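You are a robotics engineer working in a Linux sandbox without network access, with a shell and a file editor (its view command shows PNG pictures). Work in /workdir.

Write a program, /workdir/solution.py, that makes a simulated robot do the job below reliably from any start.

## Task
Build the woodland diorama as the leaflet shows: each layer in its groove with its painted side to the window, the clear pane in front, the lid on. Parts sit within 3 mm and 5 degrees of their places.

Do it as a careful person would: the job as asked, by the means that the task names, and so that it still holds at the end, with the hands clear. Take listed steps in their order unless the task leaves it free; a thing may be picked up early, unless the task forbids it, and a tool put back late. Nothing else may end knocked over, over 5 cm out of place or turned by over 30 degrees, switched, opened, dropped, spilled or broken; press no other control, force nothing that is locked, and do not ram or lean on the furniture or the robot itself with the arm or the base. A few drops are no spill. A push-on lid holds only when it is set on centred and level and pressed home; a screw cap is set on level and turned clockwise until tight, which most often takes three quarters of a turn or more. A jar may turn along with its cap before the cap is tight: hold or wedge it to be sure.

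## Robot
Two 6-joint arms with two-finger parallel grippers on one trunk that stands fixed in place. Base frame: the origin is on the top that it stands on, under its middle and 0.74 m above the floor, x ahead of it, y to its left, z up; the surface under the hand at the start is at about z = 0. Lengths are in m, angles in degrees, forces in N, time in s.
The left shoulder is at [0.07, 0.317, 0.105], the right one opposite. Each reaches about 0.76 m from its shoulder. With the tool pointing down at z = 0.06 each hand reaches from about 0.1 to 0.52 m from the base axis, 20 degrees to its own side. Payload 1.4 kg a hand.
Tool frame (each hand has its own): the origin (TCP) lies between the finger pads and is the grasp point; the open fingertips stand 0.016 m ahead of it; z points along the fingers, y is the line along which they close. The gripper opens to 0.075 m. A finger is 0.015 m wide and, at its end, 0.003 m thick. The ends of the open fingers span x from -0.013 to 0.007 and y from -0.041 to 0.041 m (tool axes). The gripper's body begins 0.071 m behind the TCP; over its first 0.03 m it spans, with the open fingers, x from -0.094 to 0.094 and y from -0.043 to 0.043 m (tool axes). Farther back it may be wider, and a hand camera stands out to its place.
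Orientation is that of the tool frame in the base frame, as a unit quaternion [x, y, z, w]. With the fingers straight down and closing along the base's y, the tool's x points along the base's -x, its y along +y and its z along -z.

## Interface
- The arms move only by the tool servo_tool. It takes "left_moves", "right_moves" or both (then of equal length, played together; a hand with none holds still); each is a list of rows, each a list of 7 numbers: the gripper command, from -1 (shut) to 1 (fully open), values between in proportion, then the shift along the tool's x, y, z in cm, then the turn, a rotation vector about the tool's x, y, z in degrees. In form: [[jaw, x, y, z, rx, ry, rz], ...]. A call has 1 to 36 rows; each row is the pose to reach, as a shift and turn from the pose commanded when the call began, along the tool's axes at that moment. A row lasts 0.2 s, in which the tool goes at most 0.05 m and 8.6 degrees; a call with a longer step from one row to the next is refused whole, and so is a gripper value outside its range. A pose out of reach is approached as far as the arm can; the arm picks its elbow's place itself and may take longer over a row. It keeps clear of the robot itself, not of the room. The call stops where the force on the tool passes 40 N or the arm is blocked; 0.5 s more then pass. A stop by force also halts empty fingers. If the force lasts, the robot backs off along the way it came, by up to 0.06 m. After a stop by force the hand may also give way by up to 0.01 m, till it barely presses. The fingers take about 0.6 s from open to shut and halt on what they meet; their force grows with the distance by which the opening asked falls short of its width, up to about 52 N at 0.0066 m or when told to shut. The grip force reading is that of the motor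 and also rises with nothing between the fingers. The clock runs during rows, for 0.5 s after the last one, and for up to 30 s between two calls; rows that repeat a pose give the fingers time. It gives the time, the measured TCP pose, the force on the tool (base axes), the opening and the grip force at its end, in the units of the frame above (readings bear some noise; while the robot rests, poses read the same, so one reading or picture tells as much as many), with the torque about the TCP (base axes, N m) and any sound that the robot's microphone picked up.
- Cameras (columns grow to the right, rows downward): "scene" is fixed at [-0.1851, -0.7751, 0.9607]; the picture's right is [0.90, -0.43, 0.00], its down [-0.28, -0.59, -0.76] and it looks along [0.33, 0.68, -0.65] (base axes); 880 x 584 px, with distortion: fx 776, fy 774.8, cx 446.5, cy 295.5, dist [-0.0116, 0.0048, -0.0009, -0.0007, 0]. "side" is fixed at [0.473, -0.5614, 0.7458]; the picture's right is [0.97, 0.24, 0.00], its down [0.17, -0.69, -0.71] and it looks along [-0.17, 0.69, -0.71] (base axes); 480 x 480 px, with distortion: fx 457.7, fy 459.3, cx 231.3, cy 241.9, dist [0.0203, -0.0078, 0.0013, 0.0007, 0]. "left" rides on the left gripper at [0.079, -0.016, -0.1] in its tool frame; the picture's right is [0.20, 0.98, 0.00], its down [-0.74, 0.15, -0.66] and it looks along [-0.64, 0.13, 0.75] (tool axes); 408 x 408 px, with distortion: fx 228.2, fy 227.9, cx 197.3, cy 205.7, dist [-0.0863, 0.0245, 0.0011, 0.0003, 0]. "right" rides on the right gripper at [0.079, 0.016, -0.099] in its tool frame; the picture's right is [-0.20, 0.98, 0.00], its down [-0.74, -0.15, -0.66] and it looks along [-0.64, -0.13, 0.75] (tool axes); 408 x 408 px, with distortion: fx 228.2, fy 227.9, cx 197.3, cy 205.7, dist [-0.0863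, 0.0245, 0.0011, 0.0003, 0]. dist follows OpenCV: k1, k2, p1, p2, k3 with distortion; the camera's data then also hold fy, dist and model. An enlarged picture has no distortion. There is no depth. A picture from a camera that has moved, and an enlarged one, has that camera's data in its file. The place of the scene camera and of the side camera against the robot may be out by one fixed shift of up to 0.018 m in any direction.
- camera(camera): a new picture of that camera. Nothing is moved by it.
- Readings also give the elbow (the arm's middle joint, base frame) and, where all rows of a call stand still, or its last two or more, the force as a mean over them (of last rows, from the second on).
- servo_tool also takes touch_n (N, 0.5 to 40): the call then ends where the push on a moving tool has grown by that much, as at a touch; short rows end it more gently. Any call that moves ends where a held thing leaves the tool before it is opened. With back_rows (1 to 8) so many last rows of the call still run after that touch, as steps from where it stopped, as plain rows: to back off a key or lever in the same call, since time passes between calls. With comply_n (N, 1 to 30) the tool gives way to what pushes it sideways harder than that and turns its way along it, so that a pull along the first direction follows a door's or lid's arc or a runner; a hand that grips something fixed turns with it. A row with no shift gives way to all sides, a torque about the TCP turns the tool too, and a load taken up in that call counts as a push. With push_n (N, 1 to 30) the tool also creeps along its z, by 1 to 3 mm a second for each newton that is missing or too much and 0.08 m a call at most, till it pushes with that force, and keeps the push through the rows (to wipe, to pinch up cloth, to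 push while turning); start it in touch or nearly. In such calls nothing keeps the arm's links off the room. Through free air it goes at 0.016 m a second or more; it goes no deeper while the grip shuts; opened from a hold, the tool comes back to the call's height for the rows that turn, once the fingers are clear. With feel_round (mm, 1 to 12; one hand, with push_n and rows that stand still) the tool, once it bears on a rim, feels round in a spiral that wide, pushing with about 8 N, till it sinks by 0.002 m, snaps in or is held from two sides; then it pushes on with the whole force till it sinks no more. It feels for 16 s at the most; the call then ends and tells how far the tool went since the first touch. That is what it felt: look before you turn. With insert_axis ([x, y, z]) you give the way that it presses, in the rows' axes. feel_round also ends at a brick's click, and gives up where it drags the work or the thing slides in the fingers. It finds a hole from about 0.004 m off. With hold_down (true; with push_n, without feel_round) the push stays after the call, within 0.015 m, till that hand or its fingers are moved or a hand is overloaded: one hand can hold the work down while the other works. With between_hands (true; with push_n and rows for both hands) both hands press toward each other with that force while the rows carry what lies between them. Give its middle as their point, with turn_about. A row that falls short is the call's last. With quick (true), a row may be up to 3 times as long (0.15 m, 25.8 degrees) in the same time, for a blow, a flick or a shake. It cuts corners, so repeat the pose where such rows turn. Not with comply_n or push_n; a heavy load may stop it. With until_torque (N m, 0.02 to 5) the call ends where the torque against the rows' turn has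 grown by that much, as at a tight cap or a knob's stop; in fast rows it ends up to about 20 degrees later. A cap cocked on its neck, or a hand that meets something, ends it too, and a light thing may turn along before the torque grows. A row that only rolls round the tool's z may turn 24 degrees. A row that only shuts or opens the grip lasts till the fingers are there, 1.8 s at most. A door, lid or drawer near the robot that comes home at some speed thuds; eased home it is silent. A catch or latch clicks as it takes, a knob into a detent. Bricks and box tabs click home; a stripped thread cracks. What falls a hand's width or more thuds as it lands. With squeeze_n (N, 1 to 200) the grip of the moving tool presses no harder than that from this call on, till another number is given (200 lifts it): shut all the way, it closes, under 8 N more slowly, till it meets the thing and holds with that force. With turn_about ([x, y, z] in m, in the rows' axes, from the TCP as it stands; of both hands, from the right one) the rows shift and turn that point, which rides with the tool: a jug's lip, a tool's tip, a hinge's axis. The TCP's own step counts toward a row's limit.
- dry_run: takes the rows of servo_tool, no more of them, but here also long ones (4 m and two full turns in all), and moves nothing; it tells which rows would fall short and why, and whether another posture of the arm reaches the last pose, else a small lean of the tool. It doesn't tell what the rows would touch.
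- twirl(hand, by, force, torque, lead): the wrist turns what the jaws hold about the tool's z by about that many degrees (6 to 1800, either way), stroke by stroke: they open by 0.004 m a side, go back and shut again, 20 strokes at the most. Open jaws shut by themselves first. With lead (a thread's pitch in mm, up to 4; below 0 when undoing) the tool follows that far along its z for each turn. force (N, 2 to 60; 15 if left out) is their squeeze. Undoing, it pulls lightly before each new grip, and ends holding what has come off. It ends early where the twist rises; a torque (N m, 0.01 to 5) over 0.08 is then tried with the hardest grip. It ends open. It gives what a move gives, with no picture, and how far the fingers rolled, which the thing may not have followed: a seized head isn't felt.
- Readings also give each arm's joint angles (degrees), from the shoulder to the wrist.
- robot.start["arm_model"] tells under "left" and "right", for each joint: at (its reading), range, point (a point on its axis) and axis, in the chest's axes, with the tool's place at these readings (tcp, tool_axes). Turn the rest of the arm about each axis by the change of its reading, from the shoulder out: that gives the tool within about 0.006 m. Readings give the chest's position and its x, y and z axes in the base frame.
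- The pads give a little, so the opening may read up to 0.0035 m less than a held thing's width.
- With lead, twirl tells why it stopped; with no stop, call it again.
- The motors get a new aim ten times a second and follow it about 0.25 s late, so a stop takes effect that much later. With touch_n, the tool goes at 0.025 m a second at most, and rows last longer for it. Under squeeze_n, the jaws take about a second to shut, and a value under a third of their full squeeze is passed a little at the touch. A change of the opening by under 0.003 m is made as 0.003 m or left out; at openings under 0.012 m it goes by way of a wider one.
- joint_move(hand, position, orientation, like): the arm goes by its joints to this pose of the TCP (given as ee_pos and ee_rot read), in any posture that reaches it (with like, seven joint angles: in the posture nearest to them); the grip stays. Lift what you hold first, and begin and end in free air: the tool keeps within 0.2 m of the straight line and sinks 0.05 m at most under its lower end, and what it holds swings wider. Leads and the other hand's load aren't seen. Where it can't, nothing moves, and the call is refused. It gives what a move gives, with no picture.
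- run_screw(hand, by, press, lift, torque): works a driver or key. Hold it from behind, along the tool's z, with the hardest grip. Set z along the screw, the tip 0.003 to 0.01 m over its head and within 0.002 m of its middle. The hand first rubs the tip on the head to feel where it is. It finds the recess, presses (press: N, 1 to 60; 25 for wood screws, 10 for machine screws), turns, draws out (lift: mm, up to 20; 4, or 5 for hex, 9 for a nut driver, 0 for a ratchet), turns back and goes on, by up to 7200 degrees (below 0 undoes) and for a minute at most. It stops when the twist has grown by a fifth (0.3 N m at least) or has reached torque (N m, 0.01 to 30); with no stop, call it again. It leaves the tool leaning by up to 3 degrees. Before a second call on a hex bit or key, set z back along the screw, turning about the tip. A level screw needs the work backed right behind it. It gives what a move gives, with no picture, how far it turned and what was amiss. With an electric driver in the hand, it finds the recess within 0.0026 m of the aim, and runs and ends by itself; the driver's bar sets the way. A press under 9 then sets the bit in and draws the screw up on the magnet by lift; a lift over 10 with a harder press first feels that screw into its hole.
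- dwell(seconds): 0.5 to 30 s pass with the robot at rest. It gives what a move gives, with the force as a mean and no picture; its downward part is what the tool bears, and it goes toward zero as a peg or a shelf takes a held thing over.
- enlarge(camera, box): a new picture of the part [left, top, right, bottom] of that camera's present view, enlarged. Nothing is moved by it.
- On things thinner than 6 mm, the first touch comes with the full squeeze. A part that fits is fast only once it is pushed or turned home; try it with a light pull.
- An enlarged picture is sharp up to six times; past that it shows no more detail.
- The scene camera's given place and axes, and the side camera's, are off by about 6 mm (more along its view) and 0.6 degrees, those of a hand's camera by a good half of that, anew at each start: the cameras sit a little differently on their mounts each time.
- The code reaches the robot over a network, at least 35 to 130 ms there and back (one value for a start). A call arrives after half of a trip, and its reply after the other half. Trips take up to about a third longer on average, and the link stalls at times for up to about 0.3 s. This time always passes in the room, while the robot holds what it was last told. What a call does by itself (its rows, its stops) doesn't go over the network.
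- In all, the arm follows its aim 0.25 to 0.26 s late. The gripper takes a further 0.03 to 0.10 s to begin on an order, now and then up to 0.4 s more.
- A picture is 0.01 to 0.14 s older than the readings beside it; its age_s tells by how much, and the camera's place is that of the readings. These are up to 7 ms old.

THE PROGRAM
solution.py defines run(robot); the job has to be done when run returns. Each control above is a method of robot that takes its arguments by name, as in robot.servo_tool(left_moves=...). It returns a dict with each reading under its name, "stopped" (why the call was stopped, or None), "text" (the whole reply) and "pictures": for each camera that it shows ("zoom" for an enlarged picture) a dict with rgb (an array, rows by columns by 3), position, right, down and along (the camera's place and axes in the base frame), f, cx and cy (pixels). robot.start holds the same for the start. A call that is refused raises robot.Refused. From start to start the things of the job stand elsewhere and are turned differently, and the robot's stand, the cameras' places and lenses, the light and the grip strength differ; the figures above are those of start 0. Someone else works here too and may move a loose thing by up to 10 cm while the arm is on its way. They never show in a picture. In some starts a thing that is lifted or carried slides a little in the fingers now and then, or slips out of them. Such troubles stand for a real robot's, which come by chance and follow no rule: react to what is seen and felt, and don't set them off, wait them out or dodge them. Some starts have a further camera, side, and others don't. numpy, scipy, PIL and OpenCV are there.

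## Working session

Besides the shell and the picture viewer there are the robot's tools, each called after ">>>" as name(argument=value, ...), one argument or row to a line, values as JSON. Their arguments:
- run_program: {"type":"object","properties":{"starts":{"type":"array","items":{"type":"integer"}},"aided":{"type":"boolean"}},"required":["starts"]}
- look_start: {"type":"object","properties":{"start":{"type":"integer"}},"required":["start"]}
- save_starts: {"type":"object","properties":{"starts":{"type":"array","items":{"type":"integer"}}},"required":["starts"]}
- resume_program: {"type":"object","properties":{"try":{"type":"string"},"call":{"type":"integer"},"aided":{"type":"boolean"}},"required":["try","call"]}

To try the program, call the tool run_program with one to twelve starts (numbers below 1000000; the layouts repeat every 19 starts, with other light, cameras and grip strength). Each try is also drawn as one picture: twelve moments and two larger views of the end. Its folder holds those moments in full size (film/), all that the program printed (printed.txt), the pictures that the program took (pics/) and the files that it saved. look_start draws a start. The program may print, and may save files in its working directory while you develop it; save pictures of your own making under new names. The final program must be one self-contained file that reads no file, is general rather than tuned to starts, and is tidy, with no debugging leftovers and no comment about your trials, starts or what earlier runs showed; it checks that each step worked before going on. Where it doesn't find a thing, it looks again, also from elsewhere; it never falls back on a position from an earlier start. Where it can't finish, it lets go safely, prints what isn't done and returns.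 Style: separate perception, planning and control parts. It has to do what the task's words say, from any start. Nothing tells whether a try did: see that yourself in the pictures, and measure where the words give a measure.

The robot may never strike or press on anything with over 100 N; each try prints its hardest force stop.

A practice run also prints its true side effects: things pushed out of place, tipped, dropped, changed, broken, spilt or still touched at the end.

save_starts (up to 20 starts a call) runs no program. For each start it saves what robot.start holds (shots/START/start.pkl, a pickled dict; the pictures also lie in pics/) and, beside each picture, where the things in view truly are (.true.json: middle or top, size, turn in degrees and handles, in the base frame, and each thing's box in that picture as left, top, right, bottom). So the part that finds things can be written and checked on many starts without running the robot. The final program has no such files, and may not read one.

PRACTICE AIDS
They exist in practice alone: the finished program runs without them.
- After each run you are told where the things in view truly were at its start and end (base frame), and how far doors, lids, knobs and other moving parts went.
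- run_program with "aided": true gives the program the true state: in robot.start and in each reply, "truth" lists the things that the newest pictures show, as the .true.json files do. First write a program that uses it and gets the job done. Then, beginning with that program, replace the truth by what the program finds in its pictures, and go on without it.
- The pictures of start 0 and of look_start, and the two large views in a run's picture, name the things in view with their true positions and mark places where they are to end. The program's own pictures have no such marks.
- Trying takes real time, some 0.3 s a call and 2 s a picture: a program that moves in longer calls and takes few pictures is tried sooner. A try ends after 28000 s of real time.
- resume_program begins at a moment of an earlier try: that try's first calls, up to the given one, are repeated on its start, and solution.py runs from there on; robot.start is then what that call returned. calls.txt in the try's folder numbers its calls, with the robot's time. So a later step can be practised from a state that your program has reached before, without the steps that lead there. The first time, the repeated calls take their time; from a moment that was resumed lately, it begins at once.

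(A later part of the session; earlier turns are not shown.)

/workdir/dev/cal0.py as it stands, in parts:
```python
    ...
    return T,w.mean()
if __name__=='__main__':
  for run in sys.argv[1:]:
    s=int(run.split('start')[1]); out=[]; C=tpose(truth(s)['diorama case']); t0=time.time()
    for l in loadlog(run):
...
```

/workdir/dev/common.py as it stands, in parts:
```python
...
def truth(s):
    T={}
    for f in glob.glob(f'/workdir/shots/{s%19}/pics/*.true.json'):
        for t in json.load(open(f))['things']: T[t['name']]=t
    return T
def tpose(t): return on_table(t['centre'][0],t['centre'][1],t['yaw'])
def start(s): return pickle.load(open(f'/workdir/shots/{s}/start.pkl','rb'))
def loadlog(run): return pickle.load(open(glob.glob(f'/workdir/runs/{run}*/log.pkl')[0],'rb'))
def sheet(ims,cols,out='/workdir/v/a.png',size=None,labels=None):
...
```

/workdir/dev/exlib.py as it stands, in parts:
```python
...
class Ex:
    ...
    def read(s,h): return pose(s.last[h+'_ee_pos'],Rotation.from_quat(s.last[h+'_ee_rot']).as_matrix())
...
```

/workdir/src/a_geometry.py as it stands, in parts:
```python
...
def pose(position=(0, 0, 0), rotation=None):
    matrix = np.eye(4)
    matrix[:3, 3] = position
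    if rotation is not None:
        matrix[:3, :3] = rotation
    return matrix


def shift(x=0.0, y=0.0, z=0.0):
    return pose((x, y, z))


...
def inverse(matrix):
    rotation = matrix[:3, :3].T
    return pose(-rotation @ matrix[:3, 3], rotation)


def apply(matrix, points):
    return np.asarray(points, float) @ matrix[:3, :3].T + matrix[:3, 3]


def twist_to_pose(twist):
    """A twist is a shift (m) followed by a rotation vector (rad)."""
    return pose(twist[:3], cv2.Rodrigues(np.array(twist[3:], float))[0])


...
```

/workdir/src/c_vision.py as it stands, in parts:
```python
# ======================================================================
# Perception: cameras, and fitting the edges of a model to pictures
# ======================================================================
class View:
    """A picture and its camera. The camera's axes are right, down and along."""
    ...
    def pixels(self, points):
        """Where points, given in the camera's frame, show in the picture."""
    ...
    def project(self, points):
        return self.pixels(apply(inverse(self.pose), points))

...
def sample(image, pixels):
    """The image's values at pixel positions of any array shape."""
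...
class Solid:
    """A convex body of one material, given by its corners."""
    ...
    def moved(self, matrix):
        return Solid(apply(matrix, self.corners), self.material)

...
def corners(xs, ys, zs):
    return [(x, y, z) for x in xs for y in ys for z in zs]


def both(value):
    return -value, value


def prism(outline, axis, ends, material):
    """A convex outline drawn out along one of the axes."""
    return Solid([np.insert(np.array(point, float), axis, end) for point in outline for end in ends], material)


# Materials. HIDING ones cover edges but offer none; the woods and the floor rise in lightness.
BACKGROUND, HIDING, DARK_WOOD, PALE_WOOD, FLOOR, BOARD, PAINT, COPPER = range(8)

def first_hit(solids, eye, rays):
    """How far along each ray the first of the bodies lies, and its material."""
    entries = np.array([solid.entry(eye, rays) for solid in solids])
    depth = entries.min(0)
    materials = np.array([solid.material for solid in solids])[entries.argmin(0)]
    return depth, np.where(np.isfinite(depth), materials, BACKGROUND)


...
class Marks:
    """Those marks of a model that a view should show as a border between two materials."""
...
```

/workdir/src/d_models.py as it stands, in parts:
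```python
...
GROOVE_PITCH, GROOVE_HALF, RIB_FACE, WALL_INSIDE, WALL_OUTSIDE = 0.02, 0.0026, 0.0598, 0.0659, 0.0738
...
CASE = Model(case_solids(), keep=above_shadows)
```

View /workdir/v/a.png

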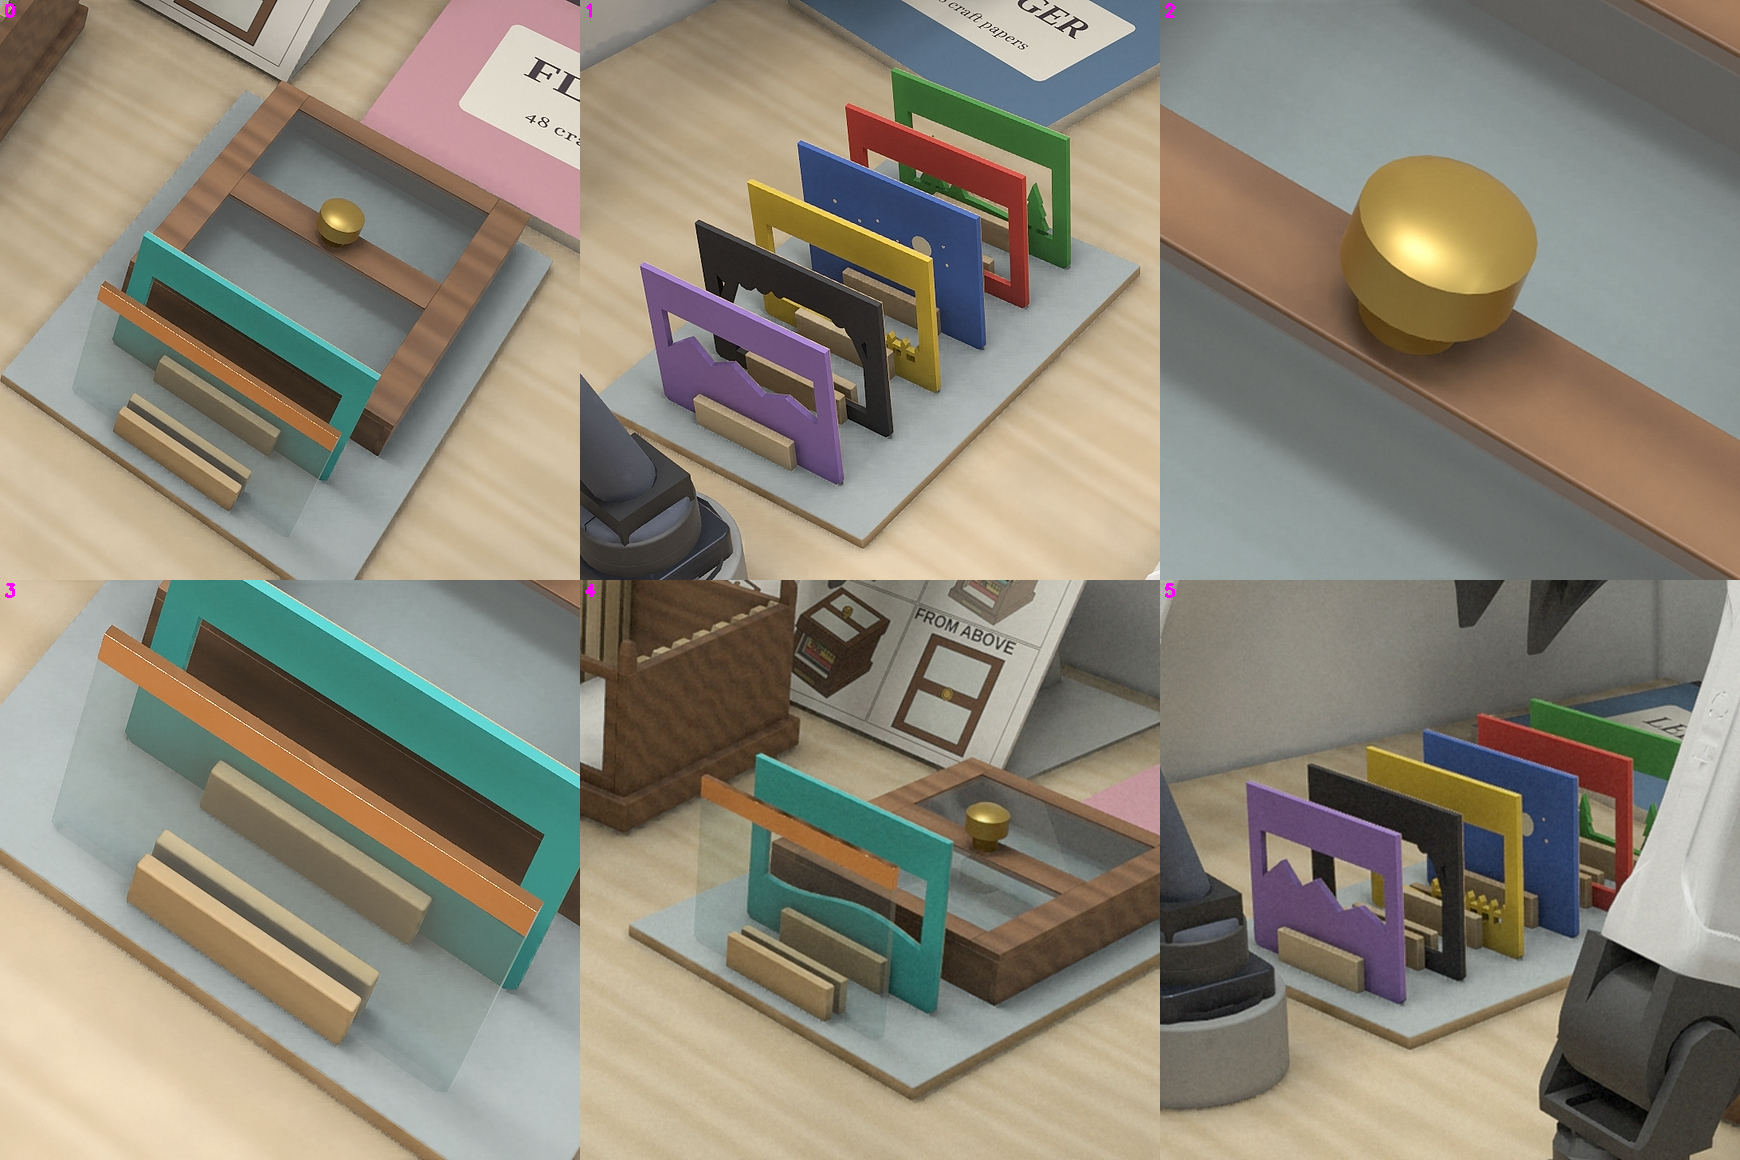

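```bash
cd /workdir/dev; cat > ba2.py <<'EOF'
from common import *
P=[l for l in loadlog('006') if l['kind']=='pic']; V=[View(p['pic']) for p in P]
B=tpose(truth(7)['lid board'])
d0=dict(zl=.036,wx=.06,wy=.072,cb=.011,lw=.054,lz=.084,bz=.098,hx=.035,hy=.011,hi=.003,k1=.06,k0=.048,yl=.042,yt=-.08,yp=-.122)
def obs(d):
    globals().update(d)
    A=[((-.1,-.14,.008),(2,373)),((-.1,.14,.008),(246,90)),((.1,.14,.008),(551,259)),((-.079,yl+.091,zl),(284,80)),((.079,yl+.091,zl),(532,207)),((.079,yl-.091,zl),(388,427)),((.079,yl-.091,.008),(380,455)),
    ((-wx,yl+wy,zl),(299,111)),((wx,yl+wy,zl),(489,212)),((-wx,yl+cb,zl),(243,174)),((-wx,yl-cb,zl),(229,191)),((wx,yl+cb,zl),(440,286)),((wx,yl-cb,zl),(427,307)),
    ((-.065,yt-.002,.108),(144,235)),((.065,yt-.002,.108),(376,378)),((-lw,yt-.002,lz),(152,278)),((lw,yt-.002,lz),(342,398)),((-.065,yp-.002,.108),(101,287)),((-.065,yp-.002,bz),(98,298)),((.065,yp-.002,.108),(337,439)),((.065,yp-.002,bz),(333,452)),
    ((-hx,yp-hy,.028),(119,411)),((hx,yp-hy,.028),(240,493)),((hx,yp-hy,.008),(236,510)),((hx,yp-hi,.028),(246,485))]
    K=[((0,yl,k1),(1444-1160,225)),((0,yl,k0),(1432-1160,273)),((0,yl,zl),(1408-1160,316))]
    S=[((-.1,-.14,.008),(629,925)),((.1,-.14,.008),(915,1088)),((.079,yl-.091,zl),(998,957)),((.079,yl-.091,.008),(995,1004)),((-.079,yl+.091,zl),(972,759)),((0,yl,k1),(988,813)),((0,yl,k0),(987,831)),((.065,yt-.002,.108),(947,844)),((-.065,yt-.002,.108),(756,756)),((-.065,yp-.002,.108),(702,776)),((-.065,yp-.002,bz),(701,791)),((hx,yp-hy,.028),(829,993)),((hx,yp-hy,.008),(828,1021))]
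    return [(0,[(a,np.array(b)+[150,0]) for a,b in A]),(2,[(a,np.array(b)+[150,0]) for a,b in K]),(4,[(a,(np.array(b)-580)*480/580) for a,b in S])]
def res(x):
    r=[]
    for k,o in obs(dict(zip(d0,x[12:]))):
        j=6*(k>3); r.append((V[k].project(apply(B@twist_to_pose(x[j:j+6]),[a for a,b in o]))-[b for a,b in o]).ravel())
    return np.concatenate(r)
s=least_squares(res,np.r_[np.zeros(12),list(d0.values())]); print(np.std(s.fun)); print({k:round(v*1000,1) for k,v in zip(d0,s.x[12:].tolist())})
T=B@twist_to_pose(s.x[:6]); z=apply(inverse(V[2].pose)@T,[0,.042,.06])[2]; print('r',93*z/V[2].focal[0],51*z/V[2].focal[0])
def rect(v,T,y):
    g=np.mgrid[.112:0:-.00025,-.075:.075:.00025]; return sample(v.rgb,v.project(apply(T,np.dstack([g[1],g[0]*0+y,g[0]]))))
D=B@twist_to_pose(s.x[6:12])@inverse(B)
sheet([rect(V[3],T,-.124),rect(V[3],T,-.082),rect(V[1],T@inverse(B)@tpose(truth(7)['layer rack']),-.1145)],3)
EOF
python3 ba2.py
```

```text
1.6270679432598973
{'zl': 37.0, 'wx': 60.6, 'wy': 75.8, 'cb': 8.7, 'lw': 54.7, 'lz': 79.5, 'bz': 98.6, 'hx': 36.2, 'hy': 7.5, 'hi': 2.0, 'k1': 58.3, 'k0': 47.7, 'yl': 43.5, 'yt': -78.1, 'yp': -121.0}
r 0.013097697714881857 0.00718260842429005
```

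View /workdir/v/a.png

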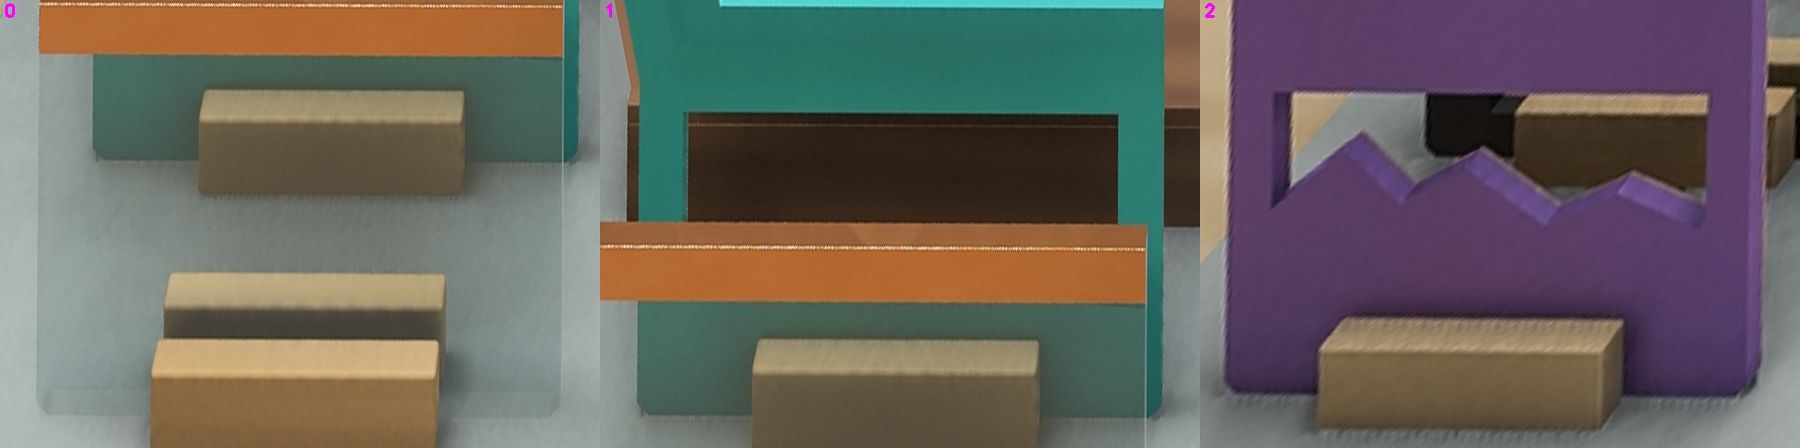

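```bash
cd /workdir
python3 - <<'EOF'
p='/workdir/src/c_vision.py'; s=open(p).read()
s=s.replace('''# Materials. HIDING ones cover edges but offer none; the woods and the floor rise in lightness.
BACKGROUND, HIDING, DARK_WOOD, PALE_WOOD, FLOOR, BOARD, PAINT, COPPER = range(8)''','''# Materials. Bodies that are HIDING cover edges but offer none.
(BACKGROUND, HIDING, DARK_WOOD, PALE_WOOD, FLOOR, BOARD, COPPER, GLASS, BRASS, PAPER, INK,
 BLUE, PURPLE, TEAL, GREEN, YELLOW, RED, BLACK) = range(18)''')
open(p,'w').write(s)
EOF
cat >> src/d_models.py <<'EOF'

LAYER_HALF, LAYER_HEIGHT, LAYER_FACE = 0.065, 0.1, 0.002
TOP_BAR, SIDE_BAR, PANE_BAND, CORNER_CUT = 0.026, 0.011, 0.012, 0.003
BOARD_TOP, HOLDER_TOP = 0.008, 0.028
SLOTS = {"rack": (np.arange(6) - 2.5) * 0.045, "board": np.array([-0.122, -0.08])}
LID_HEIGHT, KNOB_HEIGHT, KNOB_RADIUS = 0.029, 0.045, 0.013


def layer_solids(paint):
    """The frame of a layer; its scenery differs from layer to layer and only hides things."""
    inner, faces = LAYER_HALF - SIDE_BAR, both(LAYER_FACE)
    bar = LAYER_HEIGHT - (PANE_BAND if paint == COPPER else TOP_BAR)
    lower = GLASS if paint == COPPER else paint
    foot = [(side * x, z) for side in both(1)
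            for x, z in ((LAYER_HALF - CORNER_CUT, 0), (LAYER_HALF, CORNER_CUT), (LAYER_HALF, 0.008))]
    return [Solid(corners(both(LAYER_HALF), faces, (bar, LAYER_HEIGHT)), paint),
            Solid(corners((inner, LAYER_HALF), faces, (0.008, bar)), lower),
            Solid(corners((-inner, -LAYER_HALF), faces, (0.008, bar)), lower),
            prism(foot, 1, faces, lower),
            Solid(corners(both(inner), faces, (0.008, bar)), GLASS if paint == COPPER else HIDING)]


def stand_solids(slots):
    return [Solid(corners(both(0.1), both(0.14), (BOARD_TOP - 0.0002, BOARD_TOP)), BOARD)] + [
        Solid(corners(both(0.035), (y + side * GROOVE_HALF, y + side * 0.0086), (BOARD_TOP, HOLDER_TOP)), PALE_WOOD)
        for y in slots for side in both(1)]


def circle(radius, count=12):
    angles = np.arange(count) * 2 * np.pi / count
    return radius * np.c_[np.cos(angles), np.sin(angles)]


def lid_solids():
    solids = [Solid(corners(both(0.061), both(0.009), (0.024, LID_HEIGHT)), DARK_WOOD),
              prism(circle(KNOB_RADIUS), 2, (0.04, 0.052), BRASS),
              prism(circle(0.007), 2, (LID_HEIGHT, 0.04), BRASS)]
    for side in both(1):
        solids += [Solid(corners((side * 0.0605, side * 0.079), both(0.091), (0.024, LID_HEIGHT)), DARK_WOOD),
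                   Solid(corners(both(0.079), (side * 0.076, side * 0.091), (0.024, LID_HEIGHT)), DARK_WOOD),
                   Solid(corners((side * 0.075, side * 0.079), both(0.091), (0, 0.024)), DARK_WOOD),
                   Solid(corners(both(0.079), (side * 0.087, side * 0.091), (0, 0.024)), DARK_WOOD)]
    return solids
EOF
cd dev; cat > col0.py <<'EOF'
from cal0 import *
PA=dict(blue=BLUE,purple=PURPLE,teal=TEAL,green=GREEN,yellow=YELLOW,red=RED,black=BLACK,clear=COPPER)
def world(s):
    T=truth(s); S=[a.moved(tpose(T['diorama case'])) for a in CASE.solids]
    S+=[a.moved(tpose(T['layer rack'])) for a in stand_solids(SLOTS['rack'])]+[a.moved(tpose(T['lid board'])) for a in stand_solids(SLOTS['board'])]+[a.moved(tpose(T['skylight lid'])@shift(z=.008)) for a in lid_solids()]
    for n,t in T.items():
        if n.split()[0] in PA: S+=[a.moved(tpose(t)@shift(z=.008)) for a in layer_solids(PA[n.split()[0]])]
    return S
if __name__=='__main__':
  out=[]
  for s in range(38):
    if s%19==4: continue
    v=View(start(s)['pictures']['scene']); C=tpose(truth(s)['diorama case']); T0=inverse(v.pose)@C
    m=Marks(CASE,v,T0); g=cv2.GaussianBlur(np.log(v.smooth.mean(2)+15),(0,0),1); G=np.dstack(np.gradient(g)[::-1]); G/=np.linalg.norm(G,axis=2,keepdims=True)+.03
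    sh=np.mgrid[-30:31,-30:31].reshape(2,-1).T; sc=((sample(G,m.pixels[None]+sh[:,None])*m.normal).sum(2)*m.sign).mean(1)
    v.centre+=sh[sc.argmax()]
    if sc.max()<.2: continue
    u=np.mgrid[0:880:2,0:584:2].reshape(2,-1).T; un=cv2.undistortPoints(u[:,None].astype(float),np.array([[v.focal[0],0,v.centre[0]],[0,v.focal[1],v.centre[1]],[0,0,1]]),v.dist)[:,0]
    rays=np.c_[un,np.ones(len(u))]@v.pose[:3,:3].T; eye=v.pose[:3,3]; X=eye-rays*(eye[2]/rays[:,2:]); ok=(X[:,0]>.05)&(X[:,0]<.6)&(abs(X[:,1])<.7); u,rays,X=u[ok],rays[ok],X[ok]
    d,mat=first_hit(world(s),eye,rays); col=v.smooth[u[:,1],u[:,0]]
    tb=(mat==0)&(X[:,0]<.42)&(abs(X[:,1])<.4); out.append((s,np.median(col[tb],0),col[(mat>0)|tb],mat[(mat>0)|tb]))
  pickle.dump(out,open('col.pkl','wb')); print(len(out)); tc=np.array([o[1] for o in out]); print(tc.mean(0),np.log(tc/tc[:,1:2]).mean(0),np.log(tc/tc[:,1:2]).std(0),tc[:,1].min(),tc[:,1].max())
  import matplotlib; matplotlib.use('Agg'); import matplotlib.pyplot as plt
  f,ax=plt.subplots(1,2,figsize=(16,8))
  col=np.concatenate([o[2]*tc.mean(0)/o[1] for o in out]); mat=np.concatenate([o[3] for o in out])
  for m in np.unique(mat):
    if m==1: continue
    c=col[mat==m]; c=c[np.random.choice(len(c),1500)]; L=np.log(c+10); a=L[:,0]-L[:,1]; b=L[:,2]-L[:,1]; l=L.max(1)
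    ax[0].scatter(a,b,c=(c/255).clip(0,1),s=3); ax[1].scatter(a-b,l,c=(c/255).clip(0,1),s=3); print(m,np.median(c,0).round(),np.percentile(np.c_[a,b,l],[20,50,80],axis=0).T.round(2).tolist())
  for a in ax: a.grid()
  plt.tight_layout(); plt.savefig('/workdir/v/a.png',dpi=90)
EOF
python3 col0.py; python3 -c "
from common import *
def tri(o):
    V=[(View(start(s)['pictures']['scene']),u) for s,u in o]
    S=least_squares(lambda X:np.concatenate([v.project(X)-u for v,u in V]),[0,0,.3]); print(S.x,S.fun.round())
tri([(0,(338,392)),(2,(300,830-584)),(3,(1255-880,1040-584)),(18,((1072-660)/.75,(1655-1314)/.75))])
tri([(0,(157,160)),(2,(142,655-584)),(3,(992-880,782-584)),(18,((1275-660)/.75,(1585-1314)/.75))])
tri([(0,(195,45)),(1,(1025-880,68)),(18,((1255-660)/.75,(1470-1314)/.75))])"
```

```text
36
[177.671  161.0854 131.1979] [ 0.0972  0.     -0.2056] [0.0285 0.     0.0236] 124.23606 191.4442
[-0.0076  0.0039  0.0962] [-11.  -0.  -7.   5.  -4.   5. -15. -13.]
[-0.1636  0.0035  0.5345] [-13.  -1.  -8.   7. -10.   3. -18. -13.]
[-0.1052  0.0068  0.6456] [-19.   2.  -3.   5. -10.  -7.]Traceback (most recent call last):
  File "/workdir/dev/col0.py", line 23, in <module>
    import matplotlib; matplotlib.use('Agg'); import matplotlib.pyplot as plt
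    ^^^^^^^^^^^^^^^^^
ModuleNotFoundError: No module named 'matplotlib'
```

View /workdir/v/a.png

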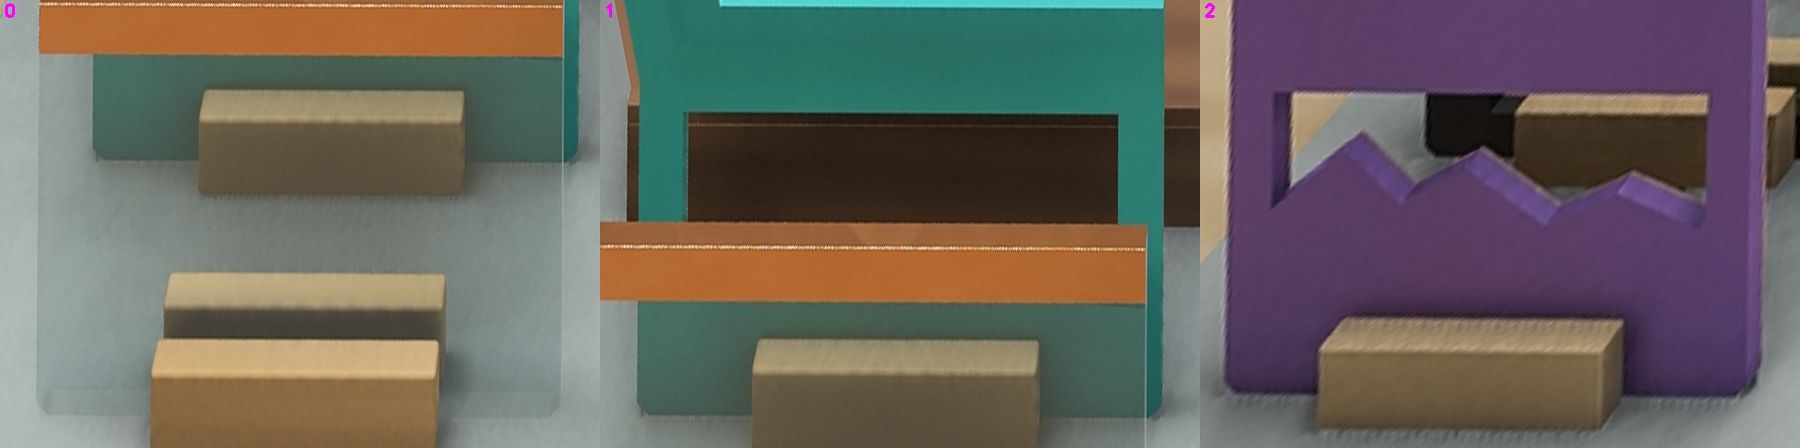

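```bash
cd /workdir/dev; python3 -c "
from common import *
out=pickle.load(open('col.pkl','rb'))
col=np.concatenate([o[2] for o in out]); mat=np.concatenate([o[3] for o in out]); im=np.full((700,700,3),255,np.uint8)
N='BACKGROUND HIDING DARK_WOOD PALE_WOOD FLOOR BOARD COPPER GLASS BRASS PAPER INK BLUE PURPLE TEAL GREEN YELLOW RED BLACK'.split()
for k in range(0,700,50): im[k]=200; im[:,k]=200
for m in np.unique(mat):
    if m==1: continue
    c=col[mat==m]; c=c[np.random.choice(len(c),1500)]; L=np.log(c.astype(float)+10); a=L[:,0]-L[:,1]; b=L[:,2]-L[:,1]; l=c.max(1).astype(float).round()
    for x,y,k in zip(a,b,c): cv2.circle(im,(int(350+250*x),int(350-250*y)),1,k.tolist(),-1)
    print(N[m],np.median(c,0).round(),np.percentile(np.c_[a,b,l],[20,50,80],axis=0).T.round(2).tolist())
v=View(pickle.load(open('/workdir/runs/002_start12/out.pkl','rb'))[0][2]['pictures']['zoom'])
H=cv2.getPerspectiveTransform(np.float32([(205+130,53),(632+130,250),(442+130,592),(66+130,343)]),np.float32([(0,0),(840,0),(840,594),(0,594)]))
sheet([im,cv2.warpPerspective(v.rgb,H,(840,594))],2)
"
```

```text
BACKGROUND [181. 163. 134.] [[0.04, 0.09, 0.12], [-0.21, -0.18, -0.08], [129.0, 181.0, 204.0]]
DARK_WOOD [81. 62. 49.] [[0.06, 0.25, 0.3], [-0.33, -0.26, -0.08], [62.0, 82.0, 125.0]]
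PALE_WOOD [113.  96.  70.] [[0.04, 0.15, 0.19], [-0.34, -0.27, -0.1], [77.8, 113.0, 149.0]]
FLOOR [191. 187. 179.] [[-0.0, 0.01, 0.03], [-0.06, -0.05, -0.02], [162.0, 192.0, 219.0]]
BOARD [109. 116. 115.] [[-0.09, -0.05, 0.01], [-0.04, -0.02, 0.01], [83.0, 118.0, 147.0]]
COPPER [149. 110.  77.] [[0.01, 0.19, 0.38], [-0.46, -0.26, -0.03], [119.0, 150.0, 178.0]]
GLASS [131. 131. 120.] [[-0.07, 0.0, 0.06], [-0.17, -0.05, -0.02], [108.0, 137.0, 167.0]]
BRASS [101.  90.  52.] [[0.02, 0.14, 0.21], [-0.65, -0.38, -0.04], [54.0, 102.0, 140.0]]
BLUE [36. 50. 85.] [[-0.31, -0.26, -0.06], [0.17, 0.46, 0.5], [71.0, 86.0, 119.0]]
PURPLE [87. 65. 97.] [[0.13, 0.23, 0.3], [0.09, 0.35, 0.44], [82.0, 99.0, 135.0]]
TEAL [ 69. 107.  97.] [[-0.87, -0.13, 0.02], [-0.11, -0.05, -0.02], [80.0, 109.0, 167.0]]
GREEN [44. 79. 35.] [[-0.61, -0.48, -0.15], [-0.76, -0.67, -0.35], [68.0, 80.0, 116.2]]
YELLOW [112.  93.  37.] [[0.11, 0.17, 0.21], [-1.13, -0.79, -0.45], [94.0, 112.0, 148.0]]
RED [102.  36.  28.] [[0.43, 0.87, 1.07], [-0.22, -0.16, -0.1], [86.0, 102.0, 136.0]]
BLACK [31. 30. 26.] [[-0.0, 0.06, 0.1], [-0.17, -0.05, -0.01], [21.0, 32.0, 76.0]]
```

View /workdir/v/a.png

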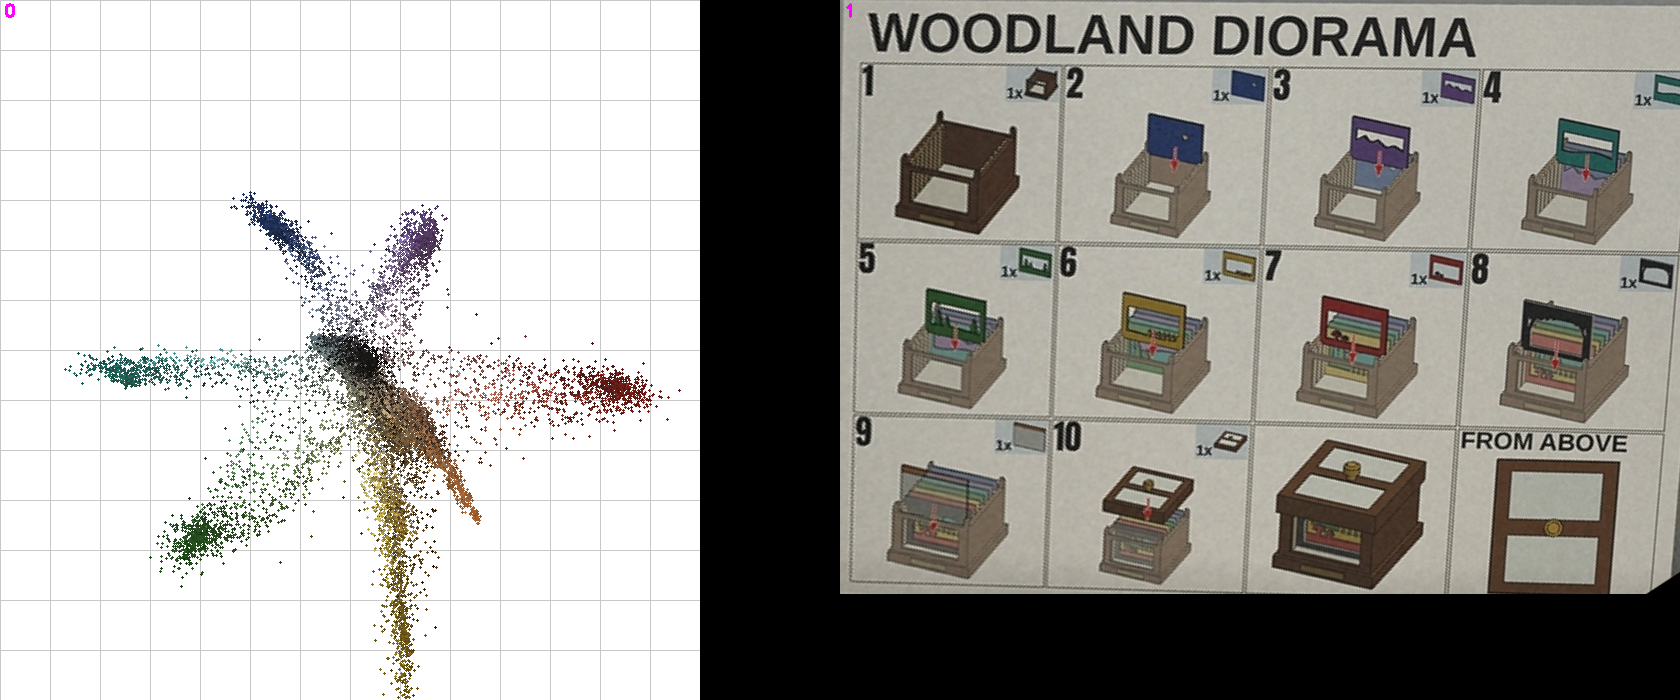

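```bash
cd /workdir && ls && ls src dev runs && cat src/a_geometry.py src/b_kin.py
```

```text
dev
pics
runs
shots
solution.py
src
start0
truths.txt
v
dev:
ba0.py
ba1.py
ba2.py
cal0.py
cal1.py
cal_004_start12.pkl
cal_004_start5.pkl
col.pkl
col0.py
common.py
ex1.py
ex2.py
ex3.py
ex4.py
exlib.py
grip1.py
kin0.py
mkex.sh
reach.py
reach2.py

runs:
002_start12
002_start18
003_start3
004_start12
004_start5
005_start15
006_start7

src:
a_geometry.py
b_kin.py
c_vision.py
d_models.py
import cv2
import numpy as np
from scipy import ndimage
from scipy.optimize import least_squares, minimize
from scipy.spatial import ConvexHull
from scipy.spatial.transform import Rotation

# ======================================================================
# Geometry: poses are 4x4 matrices, lengths are in m, angles in degrees
# ======================================================================

UP = np.array([0.0, 0.0, 1.0])
HANDS = ("left", "right")


def unit(v):
    v = np.asarray(v, float)
    return v / np.linalg.norm(v, axis=-1, keepdims=True)


def pose(position=(0, 0, 0), rotation=None):
    matrix = np.eye(4)
    matrix[:3, 3] = position
    if rotation is not None:
        matrix[:3, :3] = rotation
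    return matrix


def shift(x=0.0, y=0.0, z=0.0):
    return pose((x, y, z))


def turn(axis, degrees):
    c, s = np.cos(np.radians(degrees)), np.sin(np.radians(degrees))
    i, j = {"x": (1, 2), "y": (2, 0), "z": (0, 1)}[axis]
    matrix = np.eye(4)
    matrix[i, i] = matrix[j, j] = c
    matrix[i, j], matrix[j, i] = -s, s
    return matrix


def inverse(matrix):
    rotation = matrix[:3, :3].T
    return pose(-rotation @ matrix[:3, 3], rotation)


def apply(matrix, points):
    return np.asarray(points, float) @ matrix[:3, :3].T + matrix[:3, 3]


def twist_to_pose(twist):
    """A twist is a shift (m) followed by a rotation vector (rad)."""
    return pose(twist[:3], cv2.Rodrigues(np.array(twist[3:], float))[0])


def pose_to_twist(matrix):
    return np.r_[matrix[:3, 3], Rotation.from_matrix(matrix[:3, :3]).as_rotvec()]


def gap(a, b):
    """Distance and angle between two poses."""
    twist = pose_to_twist(inverse(a) @ b)
    return np.linalg.norm(twist[:3]), np.degrees(np.linalg.norm(twist[3:]))


def blend(a, b, share):
    return a @ twist_to_pose(share * pose_to_twist(inverse(a) @ b))


def on_table(x, y, yaw, z=0.0):
    return shift(x, y, z) @ turn("z", yaw)


def yaw_of(matrix):
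    return np.degrees(np.arctan2(matrix[1, 0], matrix[0, 0]))


def tilt_of(matrix):
    return np.degrees(np.arccos(np.clip(matrix[2, 2], -1, 1)))


def wrap(degrees):
    return (degrees + 180) % 360 - 180


# ======================================================================
# The arms. Joints: swivel, shoulder, elbow, wrist pitch, yaw and roll
# ======================================================================

ARM_FOOT = {"left": np.array([0.06, 0.3, 0.105]), "right": np.array([0.06, -0.3, 0.105])}
SHOULDER_OUT, UPPER_ARM, FOREARM, FOREARM_RISE, WRIST_LINK = 0.02, 0.264, 0.245, 0.06, 0.074
WRIST_IN_TOOL = np.array([-0.044, 0.0, -0.1663])
JOINT_LOW = np.array([-148.0, -88, 2, -88, -88, -118])
JOINT_HIGH = np.array([148.0, 118, 175, 88, 88, 118])


def joints_from_reading(hand, reading):
    side = -1 if hand == "left" else 1
    return np.array([side * reading[0], reading[1], reading[3], reading[4],
                     side * (90 - reading[5]), side * reading[6]])


def arm_frames(hand, joints):
    """Poses of the shoulder, the elbow, the wrist's two bends and the tool."""
    shoulder = pose(ARM_FOOT[hand]) @ turn("z", joints[0]) @ shift(x=SHOULDER_OUT) @ turn("y", joints[1])
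    elbow = shoulder @ shift(z=UPPER_ARM) @ turn("y", joints[2] - 90)
    pitch = elbow @ shift(x=FOREARM, z=FOREARM_RISE) @ turn("y", joints[3])
    yaw = pitch @ shift(x=WRIST_LINK) @ turn("z", joints[4])
    tool = yaw @ turn("x", joints[5]) @ turn("y", 90) @ pose(-WRIST_IN_TOOL)
    return shoulder, elbow, pitch, yaw, tool


def tool_pose(hand, joints):
    return arm_frames(hand, joints)[-1]


def solve_joints(hand, tool):
    """Joint angles for a tool pose, whatever their limits; None beyond the arm's length."""
    wrist = apply(tool, WRIST_IN_TOOL) - ARM_FOOT[hand]
    swivel = np.degrees(np.arctan2(wrist[1], wrist[0]))
    local = turn("z", -swivel) @ tool
    ahead, aside, up = local[:3, 2]
    pitch = np.arctan2(-up, ahead)
    yaw = np.degrees(np.arcsin(np.clip(aside, -1, 1)))
    rest = turn("z", -yaw) @ turn("y", -np.degrees(pitch)) @ local
    roll = np.degrees(np.arctan2(rest[2, 1], rest[1, 1]))
    out = np.hypot(wrist[0], wrist[1]) - SHOULDER_OUT - WRIST_LINK * np.cos(pitch)
    height = wrist[2] + WRIST_LINK * np.sin(pitch)
    span, fore = np.hypot(out, height), np.hypot(FOREARM, FOREARM_RISE)
    if not 0.03 < span < UPPER_ARM + fore - 0.005:
        return None
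    at_shoulder = np.arccos((UPPER_ARM ** 2 + span ** 2 - fore ** 2) / (2 * UPPER_ARM * span))
    at_elbow = np.arccos((UPPER_ARM ** 2 + fore ** 2 - span ** 2) / (2 * UPPER_ARM * fore))
    shoulder = np.degrees(np.arctan2(out, height) - at_shoulder)
    elbow = 180 + np.degrees(np.arctan2(FOREARM_RISE, FOREARM) - at_elbow)
    return np.array([swivel, shoulder, elbow, np.degrees(pitch) - shoulder - elbow + 90, yaw, roll])


def joint_margin(joints):
    """Degrees left to the nearest joint limit."""
    if joints is None:
        return -180.0
    return float(np.minimum(joints - JOINT_LOW, JOINT_HIGH - joints).min())
```

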